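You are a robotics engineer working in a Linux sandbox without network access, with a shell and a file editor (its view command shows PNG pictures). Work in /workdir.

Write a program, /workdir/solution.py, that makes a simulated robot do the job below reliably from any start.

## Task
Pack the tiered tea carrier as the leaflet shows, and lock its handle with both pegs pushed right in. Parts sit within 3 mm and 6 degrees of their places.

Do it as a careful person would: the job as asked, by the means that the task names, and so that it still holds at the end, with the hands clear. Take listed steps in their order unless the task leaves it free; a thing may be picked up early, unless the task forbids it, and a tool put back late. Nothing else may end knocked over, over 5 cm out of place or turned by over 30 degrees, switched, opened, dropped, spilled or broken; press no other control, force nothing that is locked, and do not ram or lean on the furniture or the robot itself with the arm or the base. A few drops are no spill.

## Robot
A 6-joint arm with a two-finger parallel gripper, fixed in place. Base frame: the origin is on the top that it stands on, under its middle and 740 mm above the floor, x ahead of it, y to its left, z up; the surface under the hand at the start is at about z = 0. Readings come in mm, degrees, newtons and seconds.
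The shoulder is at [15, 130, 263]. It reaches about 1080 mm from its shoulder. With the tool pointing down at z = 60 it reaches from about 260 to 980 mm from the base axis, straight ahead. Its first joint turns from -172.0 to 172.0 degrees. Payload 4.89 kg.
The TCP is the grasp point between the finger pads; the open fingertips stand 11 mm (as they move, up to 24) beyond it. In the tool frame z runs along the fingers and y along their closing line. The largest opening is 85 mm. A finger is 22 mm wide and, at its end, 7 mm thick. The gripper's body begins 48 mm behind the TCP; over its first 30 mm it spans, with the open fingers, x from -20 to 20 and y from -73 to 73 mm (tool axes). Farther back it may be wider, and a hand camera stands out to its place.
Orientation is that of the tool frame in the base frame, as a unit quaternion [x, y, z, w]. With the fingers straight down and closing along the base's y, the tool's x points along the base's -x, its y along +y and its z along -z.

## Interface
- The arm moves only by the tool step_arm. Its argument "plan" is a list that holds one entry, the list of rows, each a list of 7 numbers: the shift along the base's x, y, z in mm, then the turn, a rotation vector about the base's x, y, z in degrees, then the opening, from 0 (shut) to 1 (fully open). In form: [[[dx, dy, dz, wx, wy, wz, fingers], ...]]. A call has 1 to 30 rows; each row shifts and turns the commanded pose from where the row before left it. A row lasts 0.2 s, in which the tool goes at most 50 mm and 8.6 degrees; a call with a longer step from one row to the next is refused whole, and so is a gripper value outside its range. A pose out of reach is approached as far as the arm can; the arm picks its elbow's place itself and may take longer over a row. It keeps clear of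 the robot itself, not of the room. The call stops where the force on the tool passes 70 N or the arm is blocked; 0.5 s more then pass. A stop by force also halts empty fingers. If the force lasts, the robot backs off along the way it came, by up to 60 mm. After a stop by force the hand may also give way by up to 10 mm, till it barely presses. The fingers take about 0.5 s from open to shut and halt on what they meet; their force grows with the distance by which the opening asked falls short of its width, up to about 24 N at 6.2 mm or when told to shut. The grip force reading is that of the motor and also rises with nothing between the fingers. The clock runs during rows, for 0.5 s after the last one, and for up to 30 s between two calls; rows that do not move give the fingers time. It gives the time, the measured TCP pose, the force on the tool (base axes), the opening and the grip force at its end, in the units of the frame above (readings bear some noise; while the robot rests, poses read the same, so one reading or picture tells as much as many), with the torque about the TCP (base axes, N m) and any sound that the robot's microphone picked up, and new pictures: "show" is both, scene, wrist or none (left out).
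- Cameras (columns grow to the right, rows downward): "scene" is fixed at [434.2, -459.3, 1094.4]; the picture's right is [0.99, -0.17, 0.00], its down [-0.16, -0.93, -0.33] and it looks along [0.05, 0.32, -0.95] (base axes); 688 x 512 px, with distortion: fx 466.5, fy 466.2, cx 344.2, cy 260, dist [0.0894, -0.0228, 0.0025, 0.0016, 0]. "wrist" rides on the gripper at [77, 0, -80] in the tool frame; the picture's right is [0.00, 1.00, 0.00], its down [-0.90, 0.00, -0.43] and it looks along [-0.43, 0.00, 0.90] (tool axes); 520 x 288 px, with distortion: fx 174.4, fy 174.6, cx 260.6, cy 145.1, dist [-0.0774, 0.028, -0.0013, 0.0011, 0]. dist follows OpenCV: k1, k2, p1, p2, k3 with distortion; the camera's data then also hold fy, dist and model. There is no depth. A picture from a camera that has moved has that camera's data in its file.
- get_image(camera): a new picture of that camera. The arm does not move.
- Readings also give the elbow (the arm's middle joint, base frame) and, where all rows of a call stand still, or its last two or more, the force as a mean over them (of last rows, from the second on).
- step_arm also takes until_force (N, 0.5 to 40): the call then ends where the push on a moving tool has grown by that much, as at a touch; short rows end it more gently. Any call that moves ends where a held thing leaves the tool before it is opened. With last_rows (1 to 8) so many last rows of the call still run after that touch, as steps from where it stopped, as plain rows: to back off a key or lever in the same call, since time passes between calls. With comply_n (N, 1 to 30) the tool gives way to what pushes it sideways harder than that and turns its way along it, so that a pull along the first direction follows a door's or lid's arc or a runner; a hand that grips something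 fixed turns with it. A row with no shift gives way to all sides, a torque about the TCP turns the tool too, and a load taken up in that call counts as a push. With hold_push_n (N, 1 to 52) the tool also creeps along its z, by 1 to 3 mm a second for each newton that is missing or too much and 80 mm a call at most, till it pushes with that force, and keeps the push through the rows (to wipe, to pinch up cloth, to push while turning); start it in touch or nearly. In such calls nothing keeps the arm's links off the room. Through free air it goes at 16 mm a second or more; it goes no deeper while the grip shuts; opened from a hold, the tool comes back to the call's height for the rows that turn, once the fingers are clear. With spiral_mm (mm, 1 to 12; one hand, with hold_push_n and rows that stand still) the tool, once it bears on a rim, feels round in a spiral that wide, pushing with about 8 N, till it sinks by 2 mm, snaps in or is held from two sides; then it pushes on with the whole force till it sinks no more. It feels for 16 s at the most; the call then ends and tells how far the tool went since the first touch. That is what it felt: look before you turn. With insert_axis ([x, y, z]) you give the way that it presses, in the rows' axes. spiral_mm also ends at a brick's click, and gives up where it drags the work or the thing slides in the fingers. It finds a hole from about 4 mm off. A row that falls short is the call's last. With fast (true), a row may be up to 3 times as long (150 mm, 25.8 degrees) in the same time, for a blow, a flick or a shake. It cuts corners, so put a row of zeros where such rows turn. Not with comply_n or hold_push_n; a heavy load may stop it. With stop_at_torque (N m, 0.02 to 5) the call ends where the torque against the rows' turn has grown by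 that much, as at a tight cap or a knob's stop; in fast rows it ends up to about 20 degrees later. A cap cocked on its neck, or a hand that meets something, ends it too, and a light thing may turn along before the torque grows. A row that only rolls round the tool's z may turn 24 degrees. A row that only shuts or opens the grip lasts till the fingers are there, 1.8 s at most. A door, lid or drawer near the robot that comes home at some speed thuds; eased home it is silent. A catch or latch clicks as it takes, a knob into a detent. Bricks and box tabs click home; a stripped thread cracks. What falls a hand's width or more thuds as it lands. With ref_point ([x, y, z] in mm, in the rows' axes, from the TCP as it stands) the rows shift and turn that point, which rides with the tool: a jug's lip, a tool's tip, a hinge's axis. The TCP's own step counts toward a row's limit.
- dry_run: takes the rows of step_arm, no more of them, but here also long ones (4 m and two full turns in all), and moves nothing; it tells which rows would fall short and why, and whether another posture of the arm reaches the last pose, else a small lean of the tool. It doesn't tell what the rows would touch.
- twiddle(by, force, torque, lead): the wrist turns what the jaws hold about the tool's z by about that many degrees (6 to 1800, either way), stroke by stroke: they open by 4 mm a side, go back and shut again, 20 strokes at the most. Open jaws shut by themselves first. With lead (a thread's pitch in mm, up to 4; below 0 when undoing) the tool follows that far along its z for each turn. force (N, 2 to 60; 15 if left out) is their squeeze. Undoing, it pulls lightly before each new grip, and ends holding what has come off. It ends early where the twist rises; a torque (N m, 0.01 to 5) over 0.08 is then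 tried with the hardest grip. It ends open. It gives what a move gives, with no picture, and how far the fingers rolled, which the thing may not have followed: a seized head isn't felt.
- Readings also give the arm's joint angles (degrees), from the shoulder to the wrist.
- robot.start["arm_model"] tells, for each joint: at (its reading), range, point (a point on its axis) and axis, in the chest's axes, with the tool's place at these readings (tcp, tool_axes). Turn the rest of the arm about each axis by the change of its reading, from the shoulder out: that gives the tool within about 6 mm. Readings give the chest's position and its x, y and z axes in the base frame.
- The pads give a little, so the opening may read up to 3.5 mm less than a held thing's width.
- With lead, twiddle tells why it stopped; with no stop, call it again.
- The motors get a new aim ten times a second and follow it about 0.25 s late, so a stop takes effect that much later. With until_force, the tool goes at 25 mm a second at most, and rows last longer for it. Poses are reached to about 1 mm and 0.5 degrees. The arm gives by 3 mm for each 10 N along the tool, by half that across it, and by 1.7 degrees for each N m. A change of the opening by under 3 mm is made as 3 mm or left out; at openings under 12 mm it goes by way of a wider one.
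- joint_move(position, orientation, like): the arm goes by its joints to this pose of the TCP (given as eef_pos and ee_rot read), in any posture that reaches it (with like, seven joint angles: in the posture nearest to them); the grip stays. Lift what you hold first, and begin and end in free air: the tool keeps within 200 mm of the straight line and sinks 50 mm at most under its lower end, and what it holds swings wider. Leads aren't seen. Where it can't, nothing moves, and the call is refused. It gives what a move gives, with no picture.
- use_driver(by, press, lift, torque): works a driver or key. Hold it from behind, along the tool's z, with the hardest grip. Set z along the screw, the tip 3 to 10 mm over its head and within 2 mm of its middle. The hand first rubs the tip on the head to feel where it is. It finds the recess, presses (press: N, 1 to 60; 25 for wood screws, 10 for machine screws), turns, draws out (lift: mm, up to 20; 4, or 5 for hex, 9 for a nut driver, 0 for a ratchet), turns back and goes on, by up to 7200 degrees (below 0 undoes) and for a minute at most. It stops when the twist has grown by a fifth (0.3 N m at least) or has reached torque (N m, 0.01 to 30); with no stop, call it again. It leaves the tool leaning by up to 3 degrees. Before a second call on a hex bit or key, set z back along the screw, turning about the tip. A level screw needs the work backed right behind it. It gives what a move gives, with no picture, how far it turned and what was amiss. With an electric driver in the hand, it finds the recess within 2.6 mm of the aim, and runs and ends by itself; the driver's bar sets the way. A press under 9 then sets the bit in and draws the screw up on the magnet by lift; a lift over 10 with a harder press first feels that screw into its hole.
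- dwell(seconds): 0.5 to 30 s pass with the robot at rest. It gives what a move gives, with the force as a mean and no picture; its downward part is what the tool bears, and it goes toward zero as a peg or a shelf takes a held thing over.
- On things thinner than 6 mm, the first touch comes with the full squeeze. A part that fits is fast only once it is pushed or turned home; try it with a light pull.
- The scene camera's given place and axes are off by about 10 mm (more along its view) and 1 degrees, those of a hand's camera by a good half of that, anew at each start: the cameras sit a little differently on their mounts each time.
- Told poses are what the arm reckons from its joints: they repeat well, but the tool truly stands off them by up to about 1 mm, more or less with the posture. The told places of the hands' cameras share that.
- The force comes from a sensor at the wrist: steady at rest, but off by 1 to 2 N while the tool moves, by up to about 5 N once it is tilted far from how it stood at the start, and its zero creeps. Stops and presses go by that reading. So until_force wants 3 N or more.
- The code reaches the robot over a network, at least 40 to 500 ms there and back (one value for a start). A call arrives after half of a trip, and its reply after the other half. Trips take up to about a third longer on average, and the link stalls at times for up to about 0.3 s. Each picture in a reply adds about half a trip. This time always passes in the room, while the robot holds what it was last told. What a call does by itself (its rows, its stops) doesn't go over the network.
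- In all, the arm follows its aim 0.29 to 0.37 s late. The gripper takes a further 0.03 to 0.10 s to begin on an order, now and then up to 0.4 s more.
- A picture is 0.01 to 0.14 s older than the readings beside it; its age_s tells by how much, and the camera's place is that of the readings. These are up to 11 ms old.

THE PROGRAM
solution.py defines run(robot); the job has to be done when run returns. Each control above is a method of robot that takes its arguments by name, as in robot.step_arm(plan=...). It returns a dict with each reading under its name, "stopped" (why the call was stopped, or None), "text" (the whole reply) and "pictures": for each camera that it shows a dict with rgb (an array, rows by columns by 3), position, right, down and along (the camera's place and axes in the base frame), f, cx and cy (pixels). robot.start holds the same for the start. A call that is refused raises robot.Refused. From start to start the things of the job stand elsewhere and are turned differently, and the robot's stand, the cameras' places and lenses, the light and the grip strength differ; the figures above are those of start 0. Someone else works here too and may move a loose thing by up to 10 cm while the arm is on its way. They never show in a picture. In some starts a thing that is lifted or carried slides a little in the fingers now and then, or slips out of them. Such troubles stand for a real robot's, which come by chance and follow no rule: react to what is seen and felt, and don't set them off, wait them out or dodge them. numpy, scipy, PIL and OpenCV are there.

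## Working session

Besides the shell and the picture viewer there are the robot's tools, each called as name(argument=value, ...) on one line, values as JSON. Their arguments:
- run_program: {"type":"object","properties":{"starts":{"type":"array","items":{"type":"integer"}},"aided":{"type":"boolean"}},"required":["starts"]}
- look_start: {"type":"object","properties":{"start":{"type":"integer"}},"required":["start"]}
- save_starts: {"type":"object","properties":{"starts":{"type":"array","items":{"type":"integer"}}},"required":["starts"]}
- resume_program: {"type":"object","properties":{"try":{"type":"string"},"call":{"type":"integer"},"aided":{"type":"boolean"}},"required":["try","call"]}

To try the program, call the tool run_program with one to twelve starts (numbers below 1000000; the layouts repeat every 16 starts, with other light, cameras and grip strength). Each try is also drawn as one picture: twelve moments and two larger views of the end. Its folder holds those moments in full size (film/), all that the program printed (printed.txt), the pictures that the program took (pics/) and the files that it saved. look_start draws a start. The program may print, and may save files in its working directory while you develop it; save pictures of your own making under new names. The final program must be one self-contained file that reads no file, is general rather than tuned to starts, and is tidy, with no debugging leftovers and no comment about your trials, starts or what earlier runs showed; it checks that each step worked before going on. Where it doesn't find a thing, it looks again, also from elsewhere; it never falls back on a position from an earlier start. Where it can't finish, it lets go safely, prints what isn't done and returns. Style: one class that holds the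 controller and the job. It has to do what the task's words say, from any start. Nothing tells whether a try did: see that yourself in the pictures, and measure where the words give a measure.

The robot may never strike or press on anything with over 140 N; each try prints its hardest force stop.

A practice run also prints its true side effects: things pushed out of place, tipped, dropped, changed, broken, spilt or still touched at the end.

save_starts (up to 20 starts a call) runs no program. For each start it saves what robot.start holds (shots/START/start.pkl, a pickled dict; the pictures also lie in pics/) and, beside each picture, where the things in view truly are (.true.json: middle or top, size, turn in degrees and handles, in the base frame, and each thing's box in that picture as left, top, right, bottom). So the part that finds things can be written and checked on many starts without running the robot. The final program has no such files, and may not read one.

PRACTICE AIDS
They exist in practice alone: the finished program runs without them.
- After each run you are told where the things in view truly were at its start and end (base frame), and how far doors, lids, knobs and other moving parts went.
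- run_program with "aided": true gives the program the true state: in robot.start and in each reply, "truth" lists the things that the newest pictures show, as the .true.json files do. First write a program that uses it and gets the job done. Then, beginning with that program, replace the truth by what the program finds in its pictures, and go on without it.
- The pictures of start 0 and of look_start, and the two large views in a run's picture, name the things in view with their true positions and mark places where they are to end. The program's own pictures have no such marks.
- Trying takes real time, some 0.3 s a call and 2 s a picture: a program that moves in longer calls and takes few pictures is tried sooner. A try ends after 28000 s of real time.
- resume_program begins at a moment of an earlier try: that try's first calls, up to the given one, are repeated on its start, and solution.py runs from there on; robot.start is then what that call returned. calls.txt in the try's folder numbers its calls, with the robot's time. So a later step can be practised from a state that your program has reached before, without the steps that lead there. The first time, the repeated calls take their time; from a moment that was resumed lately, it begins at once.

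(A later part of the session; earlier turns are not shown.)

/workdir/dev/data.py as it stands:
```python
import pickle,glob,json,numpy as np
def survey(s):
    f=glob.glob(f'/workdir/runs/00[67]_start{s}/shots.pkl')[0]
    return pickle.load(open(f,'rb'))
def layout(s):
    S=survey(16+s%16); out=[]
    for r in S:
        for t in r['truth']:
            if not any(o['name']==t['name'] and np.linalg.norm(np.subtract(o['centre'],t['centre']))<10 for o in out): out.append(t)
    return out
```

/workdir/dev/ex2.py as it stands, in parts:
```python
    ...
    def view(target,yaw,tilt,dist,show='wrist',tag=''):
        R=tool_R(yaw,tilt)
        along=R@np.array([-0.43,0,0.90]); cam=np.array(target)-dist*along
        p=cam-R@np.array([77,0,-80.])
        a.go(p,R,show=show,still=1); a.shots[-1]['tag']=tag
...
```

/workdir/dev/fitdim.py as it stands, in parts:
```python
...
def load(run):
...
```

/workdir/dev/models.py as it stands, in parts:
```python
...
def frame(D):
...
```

```bash
cd /workdir; mkdir -p src; cat > src/a_geom.py <<'EOF'
"""Pack the tiered tea carrier and lock its handle with both pegs.

Lengths are in mm and angles in degrees. A pose is a 4 x 4 matrix in the base frame. A part's
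own frame has its origin in the middle of its underside and its x along its length.
"""
import itertools
from types import SimpleNamespace

import cv2
import numpy as np
from scipy.spatial.transform import Rotation


# ---------------------------------------------------------------- poses

def pose(x=0.0, y=0.0, z=0.0, yaw=0.0, pitch=0.0, roll=0.0):
    T = np.eye(4)
    T[:3, :3] = Rotation.from_euler("ZYX", [yaw, pitch, roll], degrees=True).as_matrix()
    T[:3, 3] = x, y, z
    return T


def twist(step):
    """The pose of a small step: a shift, then a rotation vector in radians."""
    T = np.eye(4)
    T[:3, :3] = Rotation.from_rotvec(step[3:]).as_matrix()
    T[:3, 3] = step[:3]
    return T


def untwist(T):
    return np.r_[T[:3, 3], Rotation.from_matrix(T[:3, :3]).as_rotvec()]


def inv(T):
    return np.linalg.inv(T)


def carry(T, points):
    return points @ np.swapaxes(T[..., :3, :3], -1, -2) + T[..., None, :3, 3]


def wrap(angle, period=360.0):
    return (angle + period / 2) % period - period / 2


def yaw_of(T):
    return np.degrees(np.arctan2(T[1, 0], T[0, 0]))


def tilt_of(T):
    return np.degrees(np.arccos(np.clip(T[2, 2], -1, 1)))


def gap(A, B):
    """The level distance between two poses."""
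    return np.linalg.norm(A[:2, 3] - B[:2, 3])


def ring(radius, count, z=0.0, x=0.0):
    a = (np.arange(count) + 0.5) * 2 * np.pi / count
    return np.c_[x + radius * np.cos(a), radius * np.sin(a), np.full(count, z)]


def lattice(xs, ys, zs):
    return np.array(list(itertools.product(xs, ys, zs)), float)


def corners(box):
    return lattice(box[0:2], box[2:4], box[4:6])

EOF
cat > src/b_shapes.py <<'EOF'

# ---------------------------------------------------------------- the parts' shapes
# A box is (x0, x1, y0, y1, z0, z1). An edge sample is a row of 13 numbers: its place, its
# direction, the normals of the two faces that meet there, and 1 if they meet in a crease.

def both_ends(*boxes):
    return [b for x0, x1, *rest in boxes for b in ((x0, x1, *rest), (-x1, -x0, *rest))]


def rim_boxes(a, b, inner_a, inner_b, z0, z1):
    return both_ends((inner_a, a, -b, b, z0, z1)) + [(-a, a, inner_b, b, z0, z1), (-a, a, -b, -inner_b, z0, z1)]


def box_edges(boxes, spacing):
    """Samples of the outward edges of a body that is made of boxes."""
    rows, eye, solid = [], np.eye(3), np.array(boxes, float).reshape(-1, 3, 2)
    for box, axis, i, j in itertools.product(solid, range(3), (0, 1), (0, 1)):
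        u, v = (axis + 1) % 3, (axis + 2) % 3
        length = box[axis, 1] - box[axis, 0]
        count = max(1, round(length / spacing))
        for k in range(count):
            place = eye[axis] * (box[axis, 0] + length * (k + 0.5) / count) + eye[u] * box[u, i] + eye[v] * box[v, j]
            rows.append([*place, *eye[axis], *eye[u] * (2 * i - 1), *eye[v] * (2 * j - 1), 1])
    edges = np.unique(np.array(rows), axis=0)
    for a, b in ((1, 1), (1, -1), (-1, 1)):
        probe = (edges[:, :3] + 0.2 * (a * edges[:, 6:9] + b * edges[:, 9:12]))[:, None]
        edges = edges[~((probe > solid[..., 0]) & (probe < solid[..., 1])).all(2).any(1)]
    return edges


def circle_edge(radius, z, count, x=0.0, up=1, outward=1):
    out = ring(1, count)
    face = np.tile([0, 0, up], (count, 1))
    return np.c_[ring(radius, count, z, x), np.cross(face, out), face, outward * out, np.ones(count)]


def side_edges(radius, z, flare=0.0, count=48):
    """Samples round a turned wall; only those on the outline show."""
    out = ring(1, count)
    facets = [carry(pose(yaw=turn * 180 / count), out) - [0, 0, flare] for turn in (-1, 1)]
    return np.c_[ring(radius, count, z), out * flare + [0, 0, 1], *facets, np.zeros(count)]


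def round_boxes(radius, z0, z1):
    return [(-radius * a, radius * a, -radius * b, radius * b, z0, z1) for a, b in ((0.92, 0.38), (0.7, 0.7), (0.38, 0.92))]


def box_halo(x0, x1, b, top, margin, spacing=20):
    """Rows (x, y, height, outward x, outward y) of places just beside an oblong."""
    xs = np.linspace(x0, x1, int((x1 - x0) / spacing) + 4)[1:-1]
    ys = np.linspace(-b, b, int(2 * b / spacing) + 4)[1:-1]
    return np.array([(x, s * (b + margin), top, 0, s) for x in xs for s in (-1, 1)]
                    + [(x + s * margin, y, top, s, 0) for y in ys for x, s in ((x0, -1), (x1, 1))], float)


def round_halo(radius, top):
    return np.c_[ring(radius, 16, top), ring(1, 16)[:, :2]]


def make_shape(boxes, edges, skin, halo, period, cell, colours):
    """skin: (colour, points) that show from above; period: the turn that leaves the part the same;
    cell: the step of a search for it; colours: what its middle may look like."""
    return SimpleNamespace(boxes=np.array(boxes, float), edges=np.vstack(edges), skin=skin, halo=halo,
                           period=period, cell=cell, colours=colours)


def tier_shape(pockets, radius, ribs):
    boxes = rim_boxes(80, 55, 74, 49, 5, 51) + [(-80, 80, -55, 55, 5, 14)]
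    edges = [box_edges(boxes, 7)] + [circle_edge(radius, 14, 20, x, outward=-1) for x in pockets]
    rim = np.vstack([lattice(range(-60, 61, 20), (-52, 52), [51]), lattice((-77, 77), range(-40, 41, 20), [51])])
    skin = [("red", rim), ("red", np.vstack([ring(radius / 2, 5, 10, x) for x in pockets])),
            ("gold", np.vstack([lattice(ribs, (-14, 0, 14), [14]), lattice((-30, 0, 30), (-29, 29), [14])]))]
    return make_shape(boxes + [(-73, 73, -48, 48, 0, 5)], edges, skin, box_halo(-80, 80, 55, 51, 7), 180, 6, ("red", "gold"))


def frame_shape():
    boxes = rim_boxes(97, 63, 74, 49, 0, 18) + [(-97, 97, -63, 63, 0, 13)]
    boxes += both_ends((82.3, 91.7, -17.8, 17.8, 0, 139), (82.3, 91.7, -10, 10, 0, 166.5))
    skin = [("dark", lattice(range(-90, 91, 30), (-56, -20, 20, 56), [18])),
            ("dark", lattice((-87, 87), (-6, 6), (60, 100, 135, 155)))]
    return make_shape(boxes, [box_edges(boxes, 7)], skin, box_halo(-97, 97, 63, 18, 8), 180, 7, ("dark",))


def lid_shape():
    boxes = [(-80, 80, -55, 55, 5, 13)]
    edges = [box_edges(boxes, 6), circle_edge(9, 31, 14)]
    skin = [("red", lattice((-75, -55, -35, 35, 55, 75), (-50, -28, 0, 28, 50), [13])), ("red", lattice([0], (-34, 34), [13]))]
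    boxes += [(-73, 73, -48, 48, 0, 5)] + round_boxes(9, 13, 31)
    return make_shape(boxes, edges, skin, box_halo(-80, 80, 55, 13, 7), 180, 6, ("red", "yellow"))


def handle_shape():
    boxes = [(-81.2, 81.2, -18, 18, 0, 12), (-114, 114, 11, 18, 0, 12), (-114, 114, -18, -11, 0, 12), (-62.5, 62.5, -7.3, 7.3, 38, 51.6)]
    boxes += both_ends((92.8, 114, -18, 18, 0, 12), (48.5, 59.5, -7, 7, 12, 38))
    skin = [("dark", lattice((-108, -72, -40, -15, 15, 40, 72, 108), (-12, 12), [12])), ("dark", lattice(range(-56, 57, 28), [0], [48]))]
    return make_shape(boxes, [box_edges(boxes, 5)], skin, box_halo(-114, 114, 18, 12, 7), 180, 5, ("dark",))


def peg_shape():
    """The origin is under the head's middle and the shank points along x."""
    boxes = [(-8.6, 8.6, -7.6, 7.6, 0.4, 19.6), (8.6, 29, -4, 4, 1, 8)]
    tip = [(33.7, y, z, 0, 1, 0, 1, 0, 0, 0, 0, s, 1) for y in (-1.2, 0, 1.2) for z, s in ((2.6, -1), (6.4, 1))]
    edges = box_edges(boxes, 2.5)
    skin = [("tan", lattice((-4, 4), (-4, 4), [17])), ("tan", lattice((14, 19, 24, 29), [0], [6]))]
    head, shank = box_halo(-9, 9, 8, 20, 5, 9), box_halo(9, 34, 4, 8, 5, 9)
    halo = np.vstack([head[head[:, 3] < 1], shank[shank[:, 3] > -1]])
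    return make_shape(boxes + [(29, 34, -2, 2, 2.5, 6.5)], [edges[edges[:, 0] < 28.9], tip], skin, halo, 360, 3, ("tan",))


def caddy_shape(colour):
    edges = [circle_edge(23.7, 33, 40), circle_edge(23.3, 0.5, 24, up=-1)] + [side_edges(23.7, z) for z in (6, 13, 20, 27)]
    skin = [(colour, np.vstack([ring(19, 10, 33), ring(8, 4, 33)]))]
    return make_shape(round_boxes(23.5, 0, 33), edges, skin, round_halo(29, 33), 0, 4, (colour,))


def cup_shape():
    edges = [circle_edge(20, 32.5, 40)] + [side_edges(r, z, 0.1) for r, z in ((18, 14), (18.7, 20), (19.3, 26))]
    skin = [("white", np.vstack([ring(17.5, 10, 33), ring(8, 4, 33)]))]
    return make_shape(round_boxes(18.5, 12, 32) + round_boxes(15, 0, 12), edges, skin, round_halo(25, 33), 0, 3, ("white",))


SHAPES = {
    "frame": frame_shape(),
    "caddy tier": tier_shape((-34, 34), 25, (-5, 0, 5)),
    "cup tier": tier_shape((-47, 0, 47), 18.7, (-23.5, 23.5)),
    "lid": lid_shape(),
    "handle": handle_shape(),
    "green caddy": caddy_shape("green"),
    "yellow caddy": caddy_shape("yellow"),
    "cup": cup_shape(),
    "peg": peg_shape(),
}

EOF
cat > src/c_vision.py <<'EOF'

# ---------------------------------------------------------------- pictures

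CAMERA_MOUNT = pose(76.84, 0, -80) @ pose(pitch=-25.43) @ pose(yaw=90)

# Ranges of log(red / green), log(blue / green) and log(brightness), less those of the table top.
COLOURS = {
    "table": ((-0.06, 0.055), (-0.075, 0.09), (-1.5, 0.7)),
    "dark": ((0.03, 0.5), (-0.5, 0.0), (-9, -0.3)),
    "white": ((0.045, 0.24), (-0.3, -0.045), (-1.0, 0.9)),
    "paper": ((0.08, 0.3), (-0.4, -0.09), (-0.5, 0.9)),
    "red": ((0.52, 9), (-1.0, 0.2), (-9, 9)),
    "tan": ((0.17, 0.6), (-0.9, -0.22), (-1.4, 0.7)),
    "gold": ((0.17, 0.48), (-1.0, -0.38), (-1.3, 0.7)),
    "yellow": ((0.17, 0.62), (-9, -0.42), (-1.4, 0.9)),
    "green": ((-9, 0.0), (-9, -0.16), (-2.0, 0.7)),
}


def fingertip(opening):
    """How far the fingertips stand beyond the TCP."""
    return 24 - 13 * (opening / 85) ** 2


def make_view(picture, camera):
    """A picture without distortion, with its camera's pose and the pixels that count."""
    K = np.array([[picture["f"], 0, picture["cx"]], [0, picture.get("fy", picture["f"]), picture["cy"]], [0, 0, 1.0]])
    height, width = picture["rgb"].shape[:2]
    u, v = cv2.initUndistortRectifyMap(K, np.array(picture.get("dist", [0] * 5), float), None, K, (width, height), cv2.CV_32FC1)
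    rgb = cv2.remap(picture["rgb"].astype(np.float32), u, v, cv2.INTER_CUBIC, borderMode=cv2.BORDER_REPLICATE)
    rgb = cv2.GaussianBlur(rgb.clip(0, 255), (0, 0), 0.6)
    valid = ((u > 1) & (u < width - 2) & (v > 1) & (v < height - 2)).astype(np.uint8)
    valid[[0, -1]] = valid[:, [0, -1]] = 0
    log = np.log(rgb + 8)
    tone = np.dstack([log[..., 0] - log[..., 1], log[..., 2] - log[..., 1], log.mean(2)])
    return SimpleNamespace(K=K, rgb=rgb, tone=tone, valid=valid, camera=camera, tool=None, table=None, maps={})


def project(view, points):
    """Pixels and depths of points in the base frame."""
    q = (points - view.camera[:3, 3].astype(points.dtype)) @ (view.camera[:3, :3] @ view.K.T).astype(points.dtype)
    return np.where(q[..., 2:] > 10, q[..., :2] / np.maximum(q[..., 2:], 10), -1), q[..., 2]


def pixels(view, uv):
    height, width = view.valid.shape
    return (uv[..., 1] + 0.5).clip(0, height - 1).astype(np.intp), (uv[..., 0] + 0.5).clip(0, width - 1).astype(np.intp)


def mask_hand(view, opening, margin):
    h, tip = opening / 2, fingertip(opening)
    pieces = [corners((-11, 11, h, h + 7, tip - 38, tip)), corners((-9, 9, h, h + 14, tip - 38, tip - 4)),
              np.array([(x, y, z) for x in (-15, 15) for y, z in ((h, tip - 37), (h + 30, tip - 37), (max(66, h + 34), -75), (h * 0.4, -70))]),
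              corners((-20, 20, 0, 37, -80, -56))]
    hand = np.zeros_like(view.valid)
    for piece, side in itertools.product(pieces, (-1, 1)):
        uv = project(view, carry(view.tool, piece * [1, side, 1]))[0]
        cv2.fillConvexPoly(hand, cv2.convexHull(uv.round().astype(np.int32)), 1)
    view.valid[cv2.dilate(hand, cv2.getStructuringElement(cv2.MORPH_ELLIPSE, (2 * margin + 1,) * 2)) > 0] = 0


def table_tone(view):
    """The table top is the bluest of the large bright areas."""
    tone = view.tone[view.valid > 0][::5]
    tone = tone[tone[:, 2] > np.percentile(tone[:, 2], 90) - 0.9]
    blue = tone[:, 1] - tone[:, 0]
    low, high = np.percentile(blue, [70, 90])
    return np.median(tone[(blue >= low) & (blue <= high)], axis=0)


def colour_map(view, colour):
    """How well each pixel fits a colour, from 0 to 1."""
    if colour not in view.maps:
        fit = np.ones(view.valid.shape, np.float32)
        for channel, ((low, high), soft) in enumerate(zip(COLOURS[colour], (0.05, 0.06, 0.4))):
            value = view.tone[..., channel] - view.table[channel]
            fit = np.minimum(fit, np.minimum(value - low, high - value) / soft + 0.5)
        view.maps[colour] = fit.clip(0, 1) * view.valid
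    return view.maps[colour]


def blocked(points, eye, boxes, margin):
    """Which points are hidden from the eye by boxes that are grown by a margin."""
    ray = (eye - points)[:, None] + 1e-9
    a, b = (boxes[:, 0::2] - margin - points[:, None]) / ray, (boxes[:, 1::2] + margin - points[:, None]) / ray
    return (np.minimum(a, b).max(2).clip(0) < np.maximum(a, b).min(2).clip(None, 1)).any(1)


# ---------------------------------------------------------------- finding a part by its colours

def colour_score(shape, view, places, yaw):
    """How much the picture looks like the part at each of these places, from 0 to 1."""
    turn = pose(yaw=yaw)[:3, :3].T.astype(np.float32)
    places = places.astype(np.float32)[:, None]
    total, seen, own = 0, 0, np.maximum.reduce([colour_map(view, colour) for colour, _ in shape.skin])
    for colour, points in shape.skin:
        at = pixels(view, project(view, places + points.astype(np.float32) @ turn)[0])
        total = total + colour_map(view, colour)[at].sum(1) / (view.valid[at].sum(1) + 0.5)
        seen = seen + view.valid[at].mean(1) / len(shape.skin)
    beside = places + shape.halo[:, :3].astype(np.float32) @ turn
    near_side = ((view.camera[:2, 3] - beside[..., :2]) * (shape.halo[:, 3:] @ turn[:2, :2])).sum(2) > 0
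    beside[..., 2] = np.where(near_side, places[..., 2], beside[..., 2])
    at = pixels(view, project(view, beside)[0])
    apart = (0.5 * (view.valid[at] - own[at]) + 0.5 * colour_map(view, "table")[at]).sum(1) / (view.valid[at].sum(1) + 0.5)
    return total / len(shape.skin) * apart * (seen / 0.7).clip(0, 1)


def search(shape, view, centre, radius, count):
    """The best few distinct poses of a part that stands within a radius of a centre."""
    steps = np.arange(-(radius // shape.cell), radius // shape.cell + 1) * shape.cell
    places = np.stack(np.meshgrid(steps, steps, [0]), -1).reshape(-1, 3)
    places = (places[np.linalg.norm(places, axis=1) <= radius] + centre).astype(np.float32)
    middle = np.array([0, 0, shape.skin[-1][1][0, 2]], np.float32)
    at = pixels(view, project(view, places + middle)[0])
    places = places[np.maximum.reduce([colour_map(view, colour)[at] for colour in shape.colours]) > (0.3 if radius > 50 else -1)]
    size = np.linalg.norm(shape.halo[:, :2], axis=1).max()
    at = pixels(view, project(view, places[:, None] + ring(size + 12, 12, 10).astype(np.float32))[0])
    places = places[colour_map(view, "table")[at].sum(1) >= 0.33 * view.valid[at].sum(1)]
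    if not len(places):
        return []
    yaws = np.arange(0, max(shape.period, 1), min(20, 700 / size))
    scores = np.array([colour_score(shape, view, places, yaw) for yaw in yaws])
    best, found = scores.max(0), []
    while len(found) < count and best.max() > 0.3:
        i = best.argmax()
        near = places[i] + lattice(*[np.linspace(-1, 1, 5) * shape.cell] * 2, [0])
        turns = yaws[scores[:, i].argmax()] + np.linspace(-1, 1, 7 if shape.period else 1) * min(20, 700 / size)
        fine = np.array([colour_score(shape, view, near, yaw) for yaw in turns])
        weight = np.exp((fine - fine.max()) / 0.02)
        found.append(pose(*weight.sum(0) @ near / weight.sum(), weight.sum(1) @ turns / weight.sum()))
        best[np.linalg.norm(places - places[i], axis=1) < max(30, 0.5 * size)] = 0
    return found


# ---------------------------------------------------------------- fitting a part's edges

def match_edges(shape, T, view, reach, screens=()):
    """Look, up to reach pixels aside, for the picture's edge at each edge sample that is in view."""
    eye = carry(inv(T), view.camera[None, :3, 3])[0]
    edges = shape.edges
    sight = eye - edges[:, :3]
    front = np.c_[(edges[:, 6:9] * sight).sum(1), (edges[:, 9:12] * sight).sum(1)] > 0
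    outline = front[:, 0] != front[:, 1]
    points = carry(T, edges[:, :3])
    uv, depth = project(view, points)
    along = project(view, points + edges[:, 3:6] @ T[:3, :3].T)[0] - uv
    length = np.linalg.norm(along, axis=1)
    keep = (outline | (front[:, 0] & (edges[:, 12] > 0))) & (view.valid[pixels(view, uv)] > 0)
    keep &= length > 0.3 * view.K[0, 0] / np.maximum(depth, 10)
    keep[keep] = ~blocked(edges[keep, :3], eye, shape.boxes, -0.45)
    for boxes, S in screens:
        into = inv(S)
        keep[keep] = ~blocked(carry(into, points[keep]), carry(into, view.camera[None, :3, 3])[0], boxes, 0.7)
    edges, uv, outline, along = edges[keep], uv[keep], outline[keep], along[keep] / length[keep, None]
    normal = np.c_[along[:, 1], -along[:, 0]]

    apart = uv[None] - uv[:, None]
    rival = (np.abs(normal @ normal.T) > 0.9) & (np.abs((apart * normal[:, None]).sum(2)) < 2.6)
    rival &= (np.abs((apart * along[:, None]).sum(2)) < 5) & (outline[None] >= outline[:, None])
    rival &= np.linalg.norm(np.cross(edges[None, :, :3] - edges[:, None, :3], edges[:, None, 3:6]), axis=2) > 2.5
    keep = ~rival.any(1)
    edges, uv, outline, along, normal = edges[keep], uv[keep], outline[keep], along[keep], normal[keep]
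    if not len(uv):
        return None

    offsets = np.arange(-reach - 1, reach + 1.01, 0.25)
    profile = 0
    for aside in (-1, 0, 1):
        grid = (uv[:, None] + offsets[:, None] * normal[:, None] + aside * along[:, None]).astype(np.float32)
        profile = profile + cv2.remap(view.rgb, grid[..., 0], grid[..., 1], cv2.INTER_CUBIC, borderMode=cv2.BORDER_REPLICATE)
    slope = np.linalg.norm(profile[:, 4:] - profile[:, :-4], axis=2) * 40 / np.exp(view.table[2])
    inner, offsets = slope[:, 2:-2], offsets[4:-4]
    merit = ((inner >= slope[:, 1:-3]) & (inner > slope[:, 3:-1])) * inner.clip(0, 50) * np.exp(-(offsets / reach) ** 2)
    i, rows = merit.argmax(1), np.arange(len(uv))
    before, peak, after = slope[rows, i], slope[rows, i + 2], slope[rows, i + 4]
    offset = offsets[i] + 0.5 * np.clip(0.5 * (before - after) / np.minimum(before - 2 * peak + after, -1e-6), -1, 1)
    hit = (merit.max(1) > 0) & (peak > 7)
    weight = hit * (peak / 30).clip(0, 1) * np.where(outline, 1, 0.6)
    return SimpleNamespace(points=edges[:, :3], pixel=uv + offset[:, None] * normal, normal=normal, weight=weight,
                           outline=outline, close=hit & (np.abs(offset) < 0.9))


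def edge_rows(match, T, view, scale):
    """Weighted misfits in pixels, and how they change with a step of the part and of the camera."""
    points = carry(T, match.points)
    uv, depth = project(view, points)
    misfit = ((uv - match.pixel) * match.normal).sum(1)
    pull = np.c_[match.normal, -(match.normal * uv).sum(1)] @ view.K / depth.clip(10)[:, None]
    on_part = pull @ view.camera[:3, :3].T @ T[:3, :3]
    weight = (match.weight / np.sqrt(1 + (misfit / scale) ** 2))[:, None]
    return (weight[:, 0] * misfit, weight * np.c_[on_part, np.cross(match.points, on_part)],
            -weight * np.c_[pull, np.cross(carry(inv(view.camera), points), pull)])


ON_TABLE = (30, 30, 0.01, 0.01, 0.01, 20)


def fit_edges(shape, T, views, spread=ON_TABLE, reach=3.0, screens=(), pivot=np.eye(4)):
    """Refine a pose. spread: how far it may be off along and about the axes of pivot, which is in the
    part's frame. Gives the pose, the share of the outline that fits and the number of its samples."""
    prior = np.diag(0.7 / np.r_[spread[:3], np.radians(spread[3:])])
    R = pivot[:3, :3]
    basis = np.block([[R, np.cross(pivot[:3, 3], R.T).T], [np.zeros((3, 3)), R]])
    start, step, matches = T, np.zeros(6), []
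    for span in (reach, reach, (reach + 1.5) / 2, 1.75, 1.5, 1.5):
        matches = [(m, view) for view in views if (m := match_edges(shape, T, view, span, screens))]
        for _ in range(3 * bool(matches)):
            rows = [edge_rows(m, T, view, span / 4) for m, view in matches]
            A = np.vstack([r[1] @ basis for r in rows] + [prior])
            step = step - np.linalg.lstsq(A, np.concatenate([r[0] for r in rows] + [prior @ step]), rcond=None)[0]
            T = start @ pivot @ twist(step) @ inv(pivot)
    count = sum(m.outline.sum() for m, _ in matches)
    share = sum(m.close[m.outline].sum() for m, _ in matches) / (count + 2)
    return SimpleNamespace(T=T, share=share, count=count, matches=matches)

EOF
cat > dev/vt.py <<'EOF'
import sys,time,pickle
sys.path.insert(0,'/workdir/dev')
for f in ('a_geom','b_shapes','c_vision'): exec(open(f'/workdir/src/{f}.py').read())
from data import *
NAME={'carrier frame':'frame','caddy tier':'caddy tier','cup tier':'cup tier','carrier lid':'lid','carrier handle':'handle','green tea caddy':'green caddy','yellow tea caddy':'yellow caddy','tasting cup':'cup','locking peg':'peg','tea carrier leaflet':'leaflet'}
def truepose(t):
    T=pose(*t['centre'][:2],0,t['yaw'])
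    return T@pose(yaw=180)@pose(-12.7) if 'peg' in t['name'] else T
def told(p):
    T=np.eye(4); T[:3,:3]=Rotation.from_matrix(np.stack([p['right'],p['down'],p['along']],1)).as_matrix(); T[:3,3]=p['position']; return T
def wrist(r,corr=np.eye(4),margin=9):
    p=r['pictures']['wrist']; tool=told(p)@inv(CAMERA_MOUNT); tool[:3,3]=r['eef_pos']
    v=make_view(p,tool@CAMERA_MOUNT@corr); v.tool=tool; mask_hand(v,r['opening'],margin); v.table=table_tone(v); return v
def scene(r):
    p=r['pictures']['scene']; v=make_view(p,told(p)); v.table=table_tone(v); return v
def draw(v,items,scale=2,gamma=0.7):
    im=(255*(v.rgb[...,::-1]/255.)**gamma).astype(np.uint8); im[v.valid==0,0]=120
    im=cv2.resize(im,None,fx=scale,fy=scale,interpolation=cv2.INTER_CUBIC)
    for k,T in items:
        m=match_edges(SHAPES[k],T,v,1.5)
        if m is None: continue
        for u,c in zip(project(v,carry(T,m.points))[0],m.close): cv2.circle(im,tuple((((u+.5)*scale-.5)*8).round().astype(int).tolist()),8,(255,255,0) if c else (255,0,255),-1,cv2.LINE_AA,3)
    return im
EOF
cat > dev/t7.py <<'EOF'
from vt import *
import collections
res=collections.defaultdict(list); tm=collections.Counter()
for s in map(int,sys.argv[1:]):
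    S=survey(s); L=layout(s)
    V=[scene(S[0])]+[wrist(r) for r in S[1:]]
    for k,sh in SHAPES.items():
        tr=[truepose(t) for t in L if NAME[t['name']]==k]
        for vi,v in enumerate(V):
            t0=time.time()
            H=search(sh,v,np.array([60,0,0]),1080,len(tr)+2); tm['s'+k]+=time.time()-t0; t0=time.time()
            for T in H:
                f=fit_edges(sh,T,[v]); cs=colour_score(sh,v,f.T[None,:3,3],yaw_of(f.T))[0]
                j=int(np.argmin([gap(f.T,t) for t in tr])); e=gap(f.T,tr[j]); a=abs(wrap(yaw_of(f.T)-yaw_of(tr[j]),sh.period)) if sh.period else 0
                res[k].append((s,vi,j,e,a,cs,f.share,f.count,*f.T[:2,3]))
            tm['f'+k]+=time.time()-t0
pickle.dump(dict(res),open(f'/tmp/res{sys.argv[1]}.pkl','wb')); print({k:round(v/len(sys.argv[1:]),1) for k,v in tm.items()})
EOF
cat > dev/t8.py <<'EOF'
import pickle,numpy as np
R=[pickle.load(open(f'/tmp/res{s}.pkl','rb')) for s in (16,24)]
for k in R[0]:
    r=np.array(R[0][k]+R[1][k]); ok=(r[:,3]<np.where(r[:,1]==0,45,20))&(r[:,4]<20); q=r[:,5]*r[:,6]
    best={}
    for x,o,qq in zip(r,ok,q):
        if o and x[1]>0: best[(x[0],x[2])]=max(best.get((x[0],x[2]),0),qq)
    w=ok&(r[:,1]>0)
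    print(k,'true',ok.sum(),'q pct',np.percentile(q[ok],[10,50]).round(2),'found',len(best),'worst best',np.sort(list(best.values()))[:4].round(2),'err',np.percentile(r[w,3],[50,95]).round(1),np.percentile(r[w,4],[50,95]).round(1),'false',(~ok).sum())
    for x in r[~ok][np.argsort(-q[~ok])[:3]]: print('     ',x.round(2).tolist())
EOF
cd dev; export OMP_NUM_THREADS=1 OPENBLAS_NUM_THREADS=1; (python3 t7.py $(seq 16 23) & python3 t7.py $(seq 24 31); wait); python3 t8.py
```

```text
{'sframe': 2.9, 'fframe': 1.5, 'scaddy tier': 2.0, 'fcaddy tier': 0.8, 'scup tier': 2.2, 'fcup tier': 1.0, 'slid': 1.7, 'flid': 0.5, 'shandle': 4.3, 'fhandle': 2.6, 'sgreen caddy': 0.2, 'fgreen caddy': 0.1, 'syellow caddy': 0.2, 'fyellow caddy': 0.2, 'scup': 0.6, 'fcup': 0.3, 'speg': 1.6, 'fpeg': 0.3}
{'sframe': 3.1, 'fframe': 1.6, 'scaddy tier': 2.1, 'fcaddy tier': 0.9, 'scup tier': 2.1, 'fcup tier': 1.0, 'slid': 1.9, 'flid': 0.5, 'shandle': 4.9, 'fhandle': 2.6, 'sgreen caddy': 0.2, 'fgreen caddy': 0.1, 'syellow caddy': 0.2, 'fyellow caddy': 0.2, 'scup': 0.6, 'fcup': 0.3, 'speg': 1.7, 'fpeg': 0.4}
frame true 103 q pct [0.41 0.55] found 16 worst best [0.45 0.56 0.56 0.61] err [ 6.2 15.2] [0.4 1. ] false 233
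      [18.0, 5.0, 0.0, 55.81, 0.4, 0.59, 0.52, 87.0, 571.58, -17.79]
      [27.0, 5.0, 0.0, 54.45, 0.16, 0.58, 0.52, 87.0, 373.46, 424.26]
      [16.0, 5.0, 0.0, 59.37, 0.28, 0.63, 0.46, 101.0, 567.58, 14.21]
caddy tier true 85 q pct [0.49 0.73] found 16 worst best [0.54 0.61 0.63 0.7 ] err [ 6.7 15.6] [0.3 1. ] false 250
      [26.0, 4.0, 0.0, 272.09, 75.13, 0.72, 0.61, 107.0, 190.33, 184.34]
      [27.0, 1.0, 0.0, 674.73, 16.08, 0.53, 0.75, 77.0, 823.61, 398.86]
      [21.0, 6.0, 0.0, 261.06, 7.58, 0.74, 0.48, 82.0, 327.74, -86.83]
cup tier true 49 q pct [0.33 0.55] found 16 worst best [0.34 0.37 0.42 0.47] err [ 6.6 15.3] [0.3 1.5] false 284
      [26.0, 0.0, 0.0, 295.93, 75.12, 0.71, 0.84, 160.0, 323.37, 443.66]
      [21.0, 0.0, 0.0, 293.22, 7.25, 0.68, 0.86, 164.0, 544.57, 115.13]
      [26.0, 2.0, 0.0, 281.38, 74.98, 0.69, 0.84, 160.0, 306.7, 434.75]
lid true 82 q pct [0.25 0.59] found 16 worst best [0.32 0.41 0.5  0.57] err [ 7.2 17.9] [0.4 1.3] false 254
      [17.0, 6.0, 0.0, 1054.32, 23.46, 0.59, 0.86, 12.0, -228.45, 616.5]
      [24.0, 6.0, 0.0, 1007.6, 3.52, 0.6, 0.82, 15.0, -250.54, 608.83]
      [25.0, 3.0, 0.0, 20.57, 0.06, 0.65, 0.69, 78.0, 814.97, -339.08]
handle true 82 q pct [0.3 0.6] found 16 worst best [0.52 0.64 0.71 0.71] err [ 6.3 15.3] [0.3 1.3] false 254
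      [27.0, 1.0, 0.0, 58.26, 0.26, 0.76, 0.74, 213.0, 337.17, 151.63]
      [24.0, 1.0, 0.0, 51.45, 0.33, 0.74, 0.69, 140.0, 340.37, 64.86]
      [30.0, 5.0, 0.0, 50.2, 1.33, 0.65, 0.75, 209.0, 288.04, -234.02]
green caddy true 76 q pct [0.13 0.72] found 16 worst best [0.69 0.71 0.78 0.8 ] err [ 6.4 18.1] [0. 0.] false 23
      [29.0, 1.0, 0.0, 20.38, 0.0, 0.8, 0.54, 11.0, 800.83, -415.95]
      [31.0, 0.0, 0.0, 49.3, 0.0, 0.71, 0.59, 15.0, 42.34, 134.74]
      [23.0, 5.0, 0.0, 30.7, 0.0, 0.68, 0.43, 12.0, 32.26, -375.81]
yellow caddy true 78 q pct [0.25 0.69] found 16 worst best [0.59 0.66 0.73 0.74] err [ 6.5 14.9] [0. 0.] false 228
      [25.0, 6.0, 0.0, 26.98, 0.0, 0.76, 0.54, 11.0, 417.31, 159.43]
      [18.0, 1.0, 0.0, 1096.12, 0.0, 0.66, 0.43, 5.0, 749.38, -781.2]
      [31.0, 0.0, 0.0, 47.19, 0.0, 0.52, 0.53, 15.0, 200.04, 388.77]
cup true 187 q pct [0.46 0.59] found 46 worst best [0.12 0.33 0.46 0.47] err [ 6.4 17.3] [0. 0.] false 373
      [23.0, 5.0, 2.0, 23.59, 0.0, 0.87, 0.78, 21.0, 30.19, -660.98]
      [19.0, 5.0, 1.0, 20.06, 0.0, 0.88, 0.75, 26.0, 891.01, 213.96]
      [23.0, 5.0, 1.0, 21.12, 0.0, 0.86, 0.74, 25.0, 117.67, -860.1]
peg true 168 q pct [0.35 0.65] found 32 worst best [0.47 0.51 0.53 0.55] err [ 6.3 17. ] [ 2.7 17.8] false 280
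      [19.0, 1.0, 1.0, 17.5, 100.23, 0.64, 0.81, 29.0, 793.55, 244.58]
      [31.0, 1.0, 1.0, 14.07, 20.08, 0.53, 0.8, 18.0, 826.54, 95.6]
      [24.0, 5.0, 1.0, 18.78, 174.01, 0.62, 0.66, 36.0, 729.49, 135.75]
```

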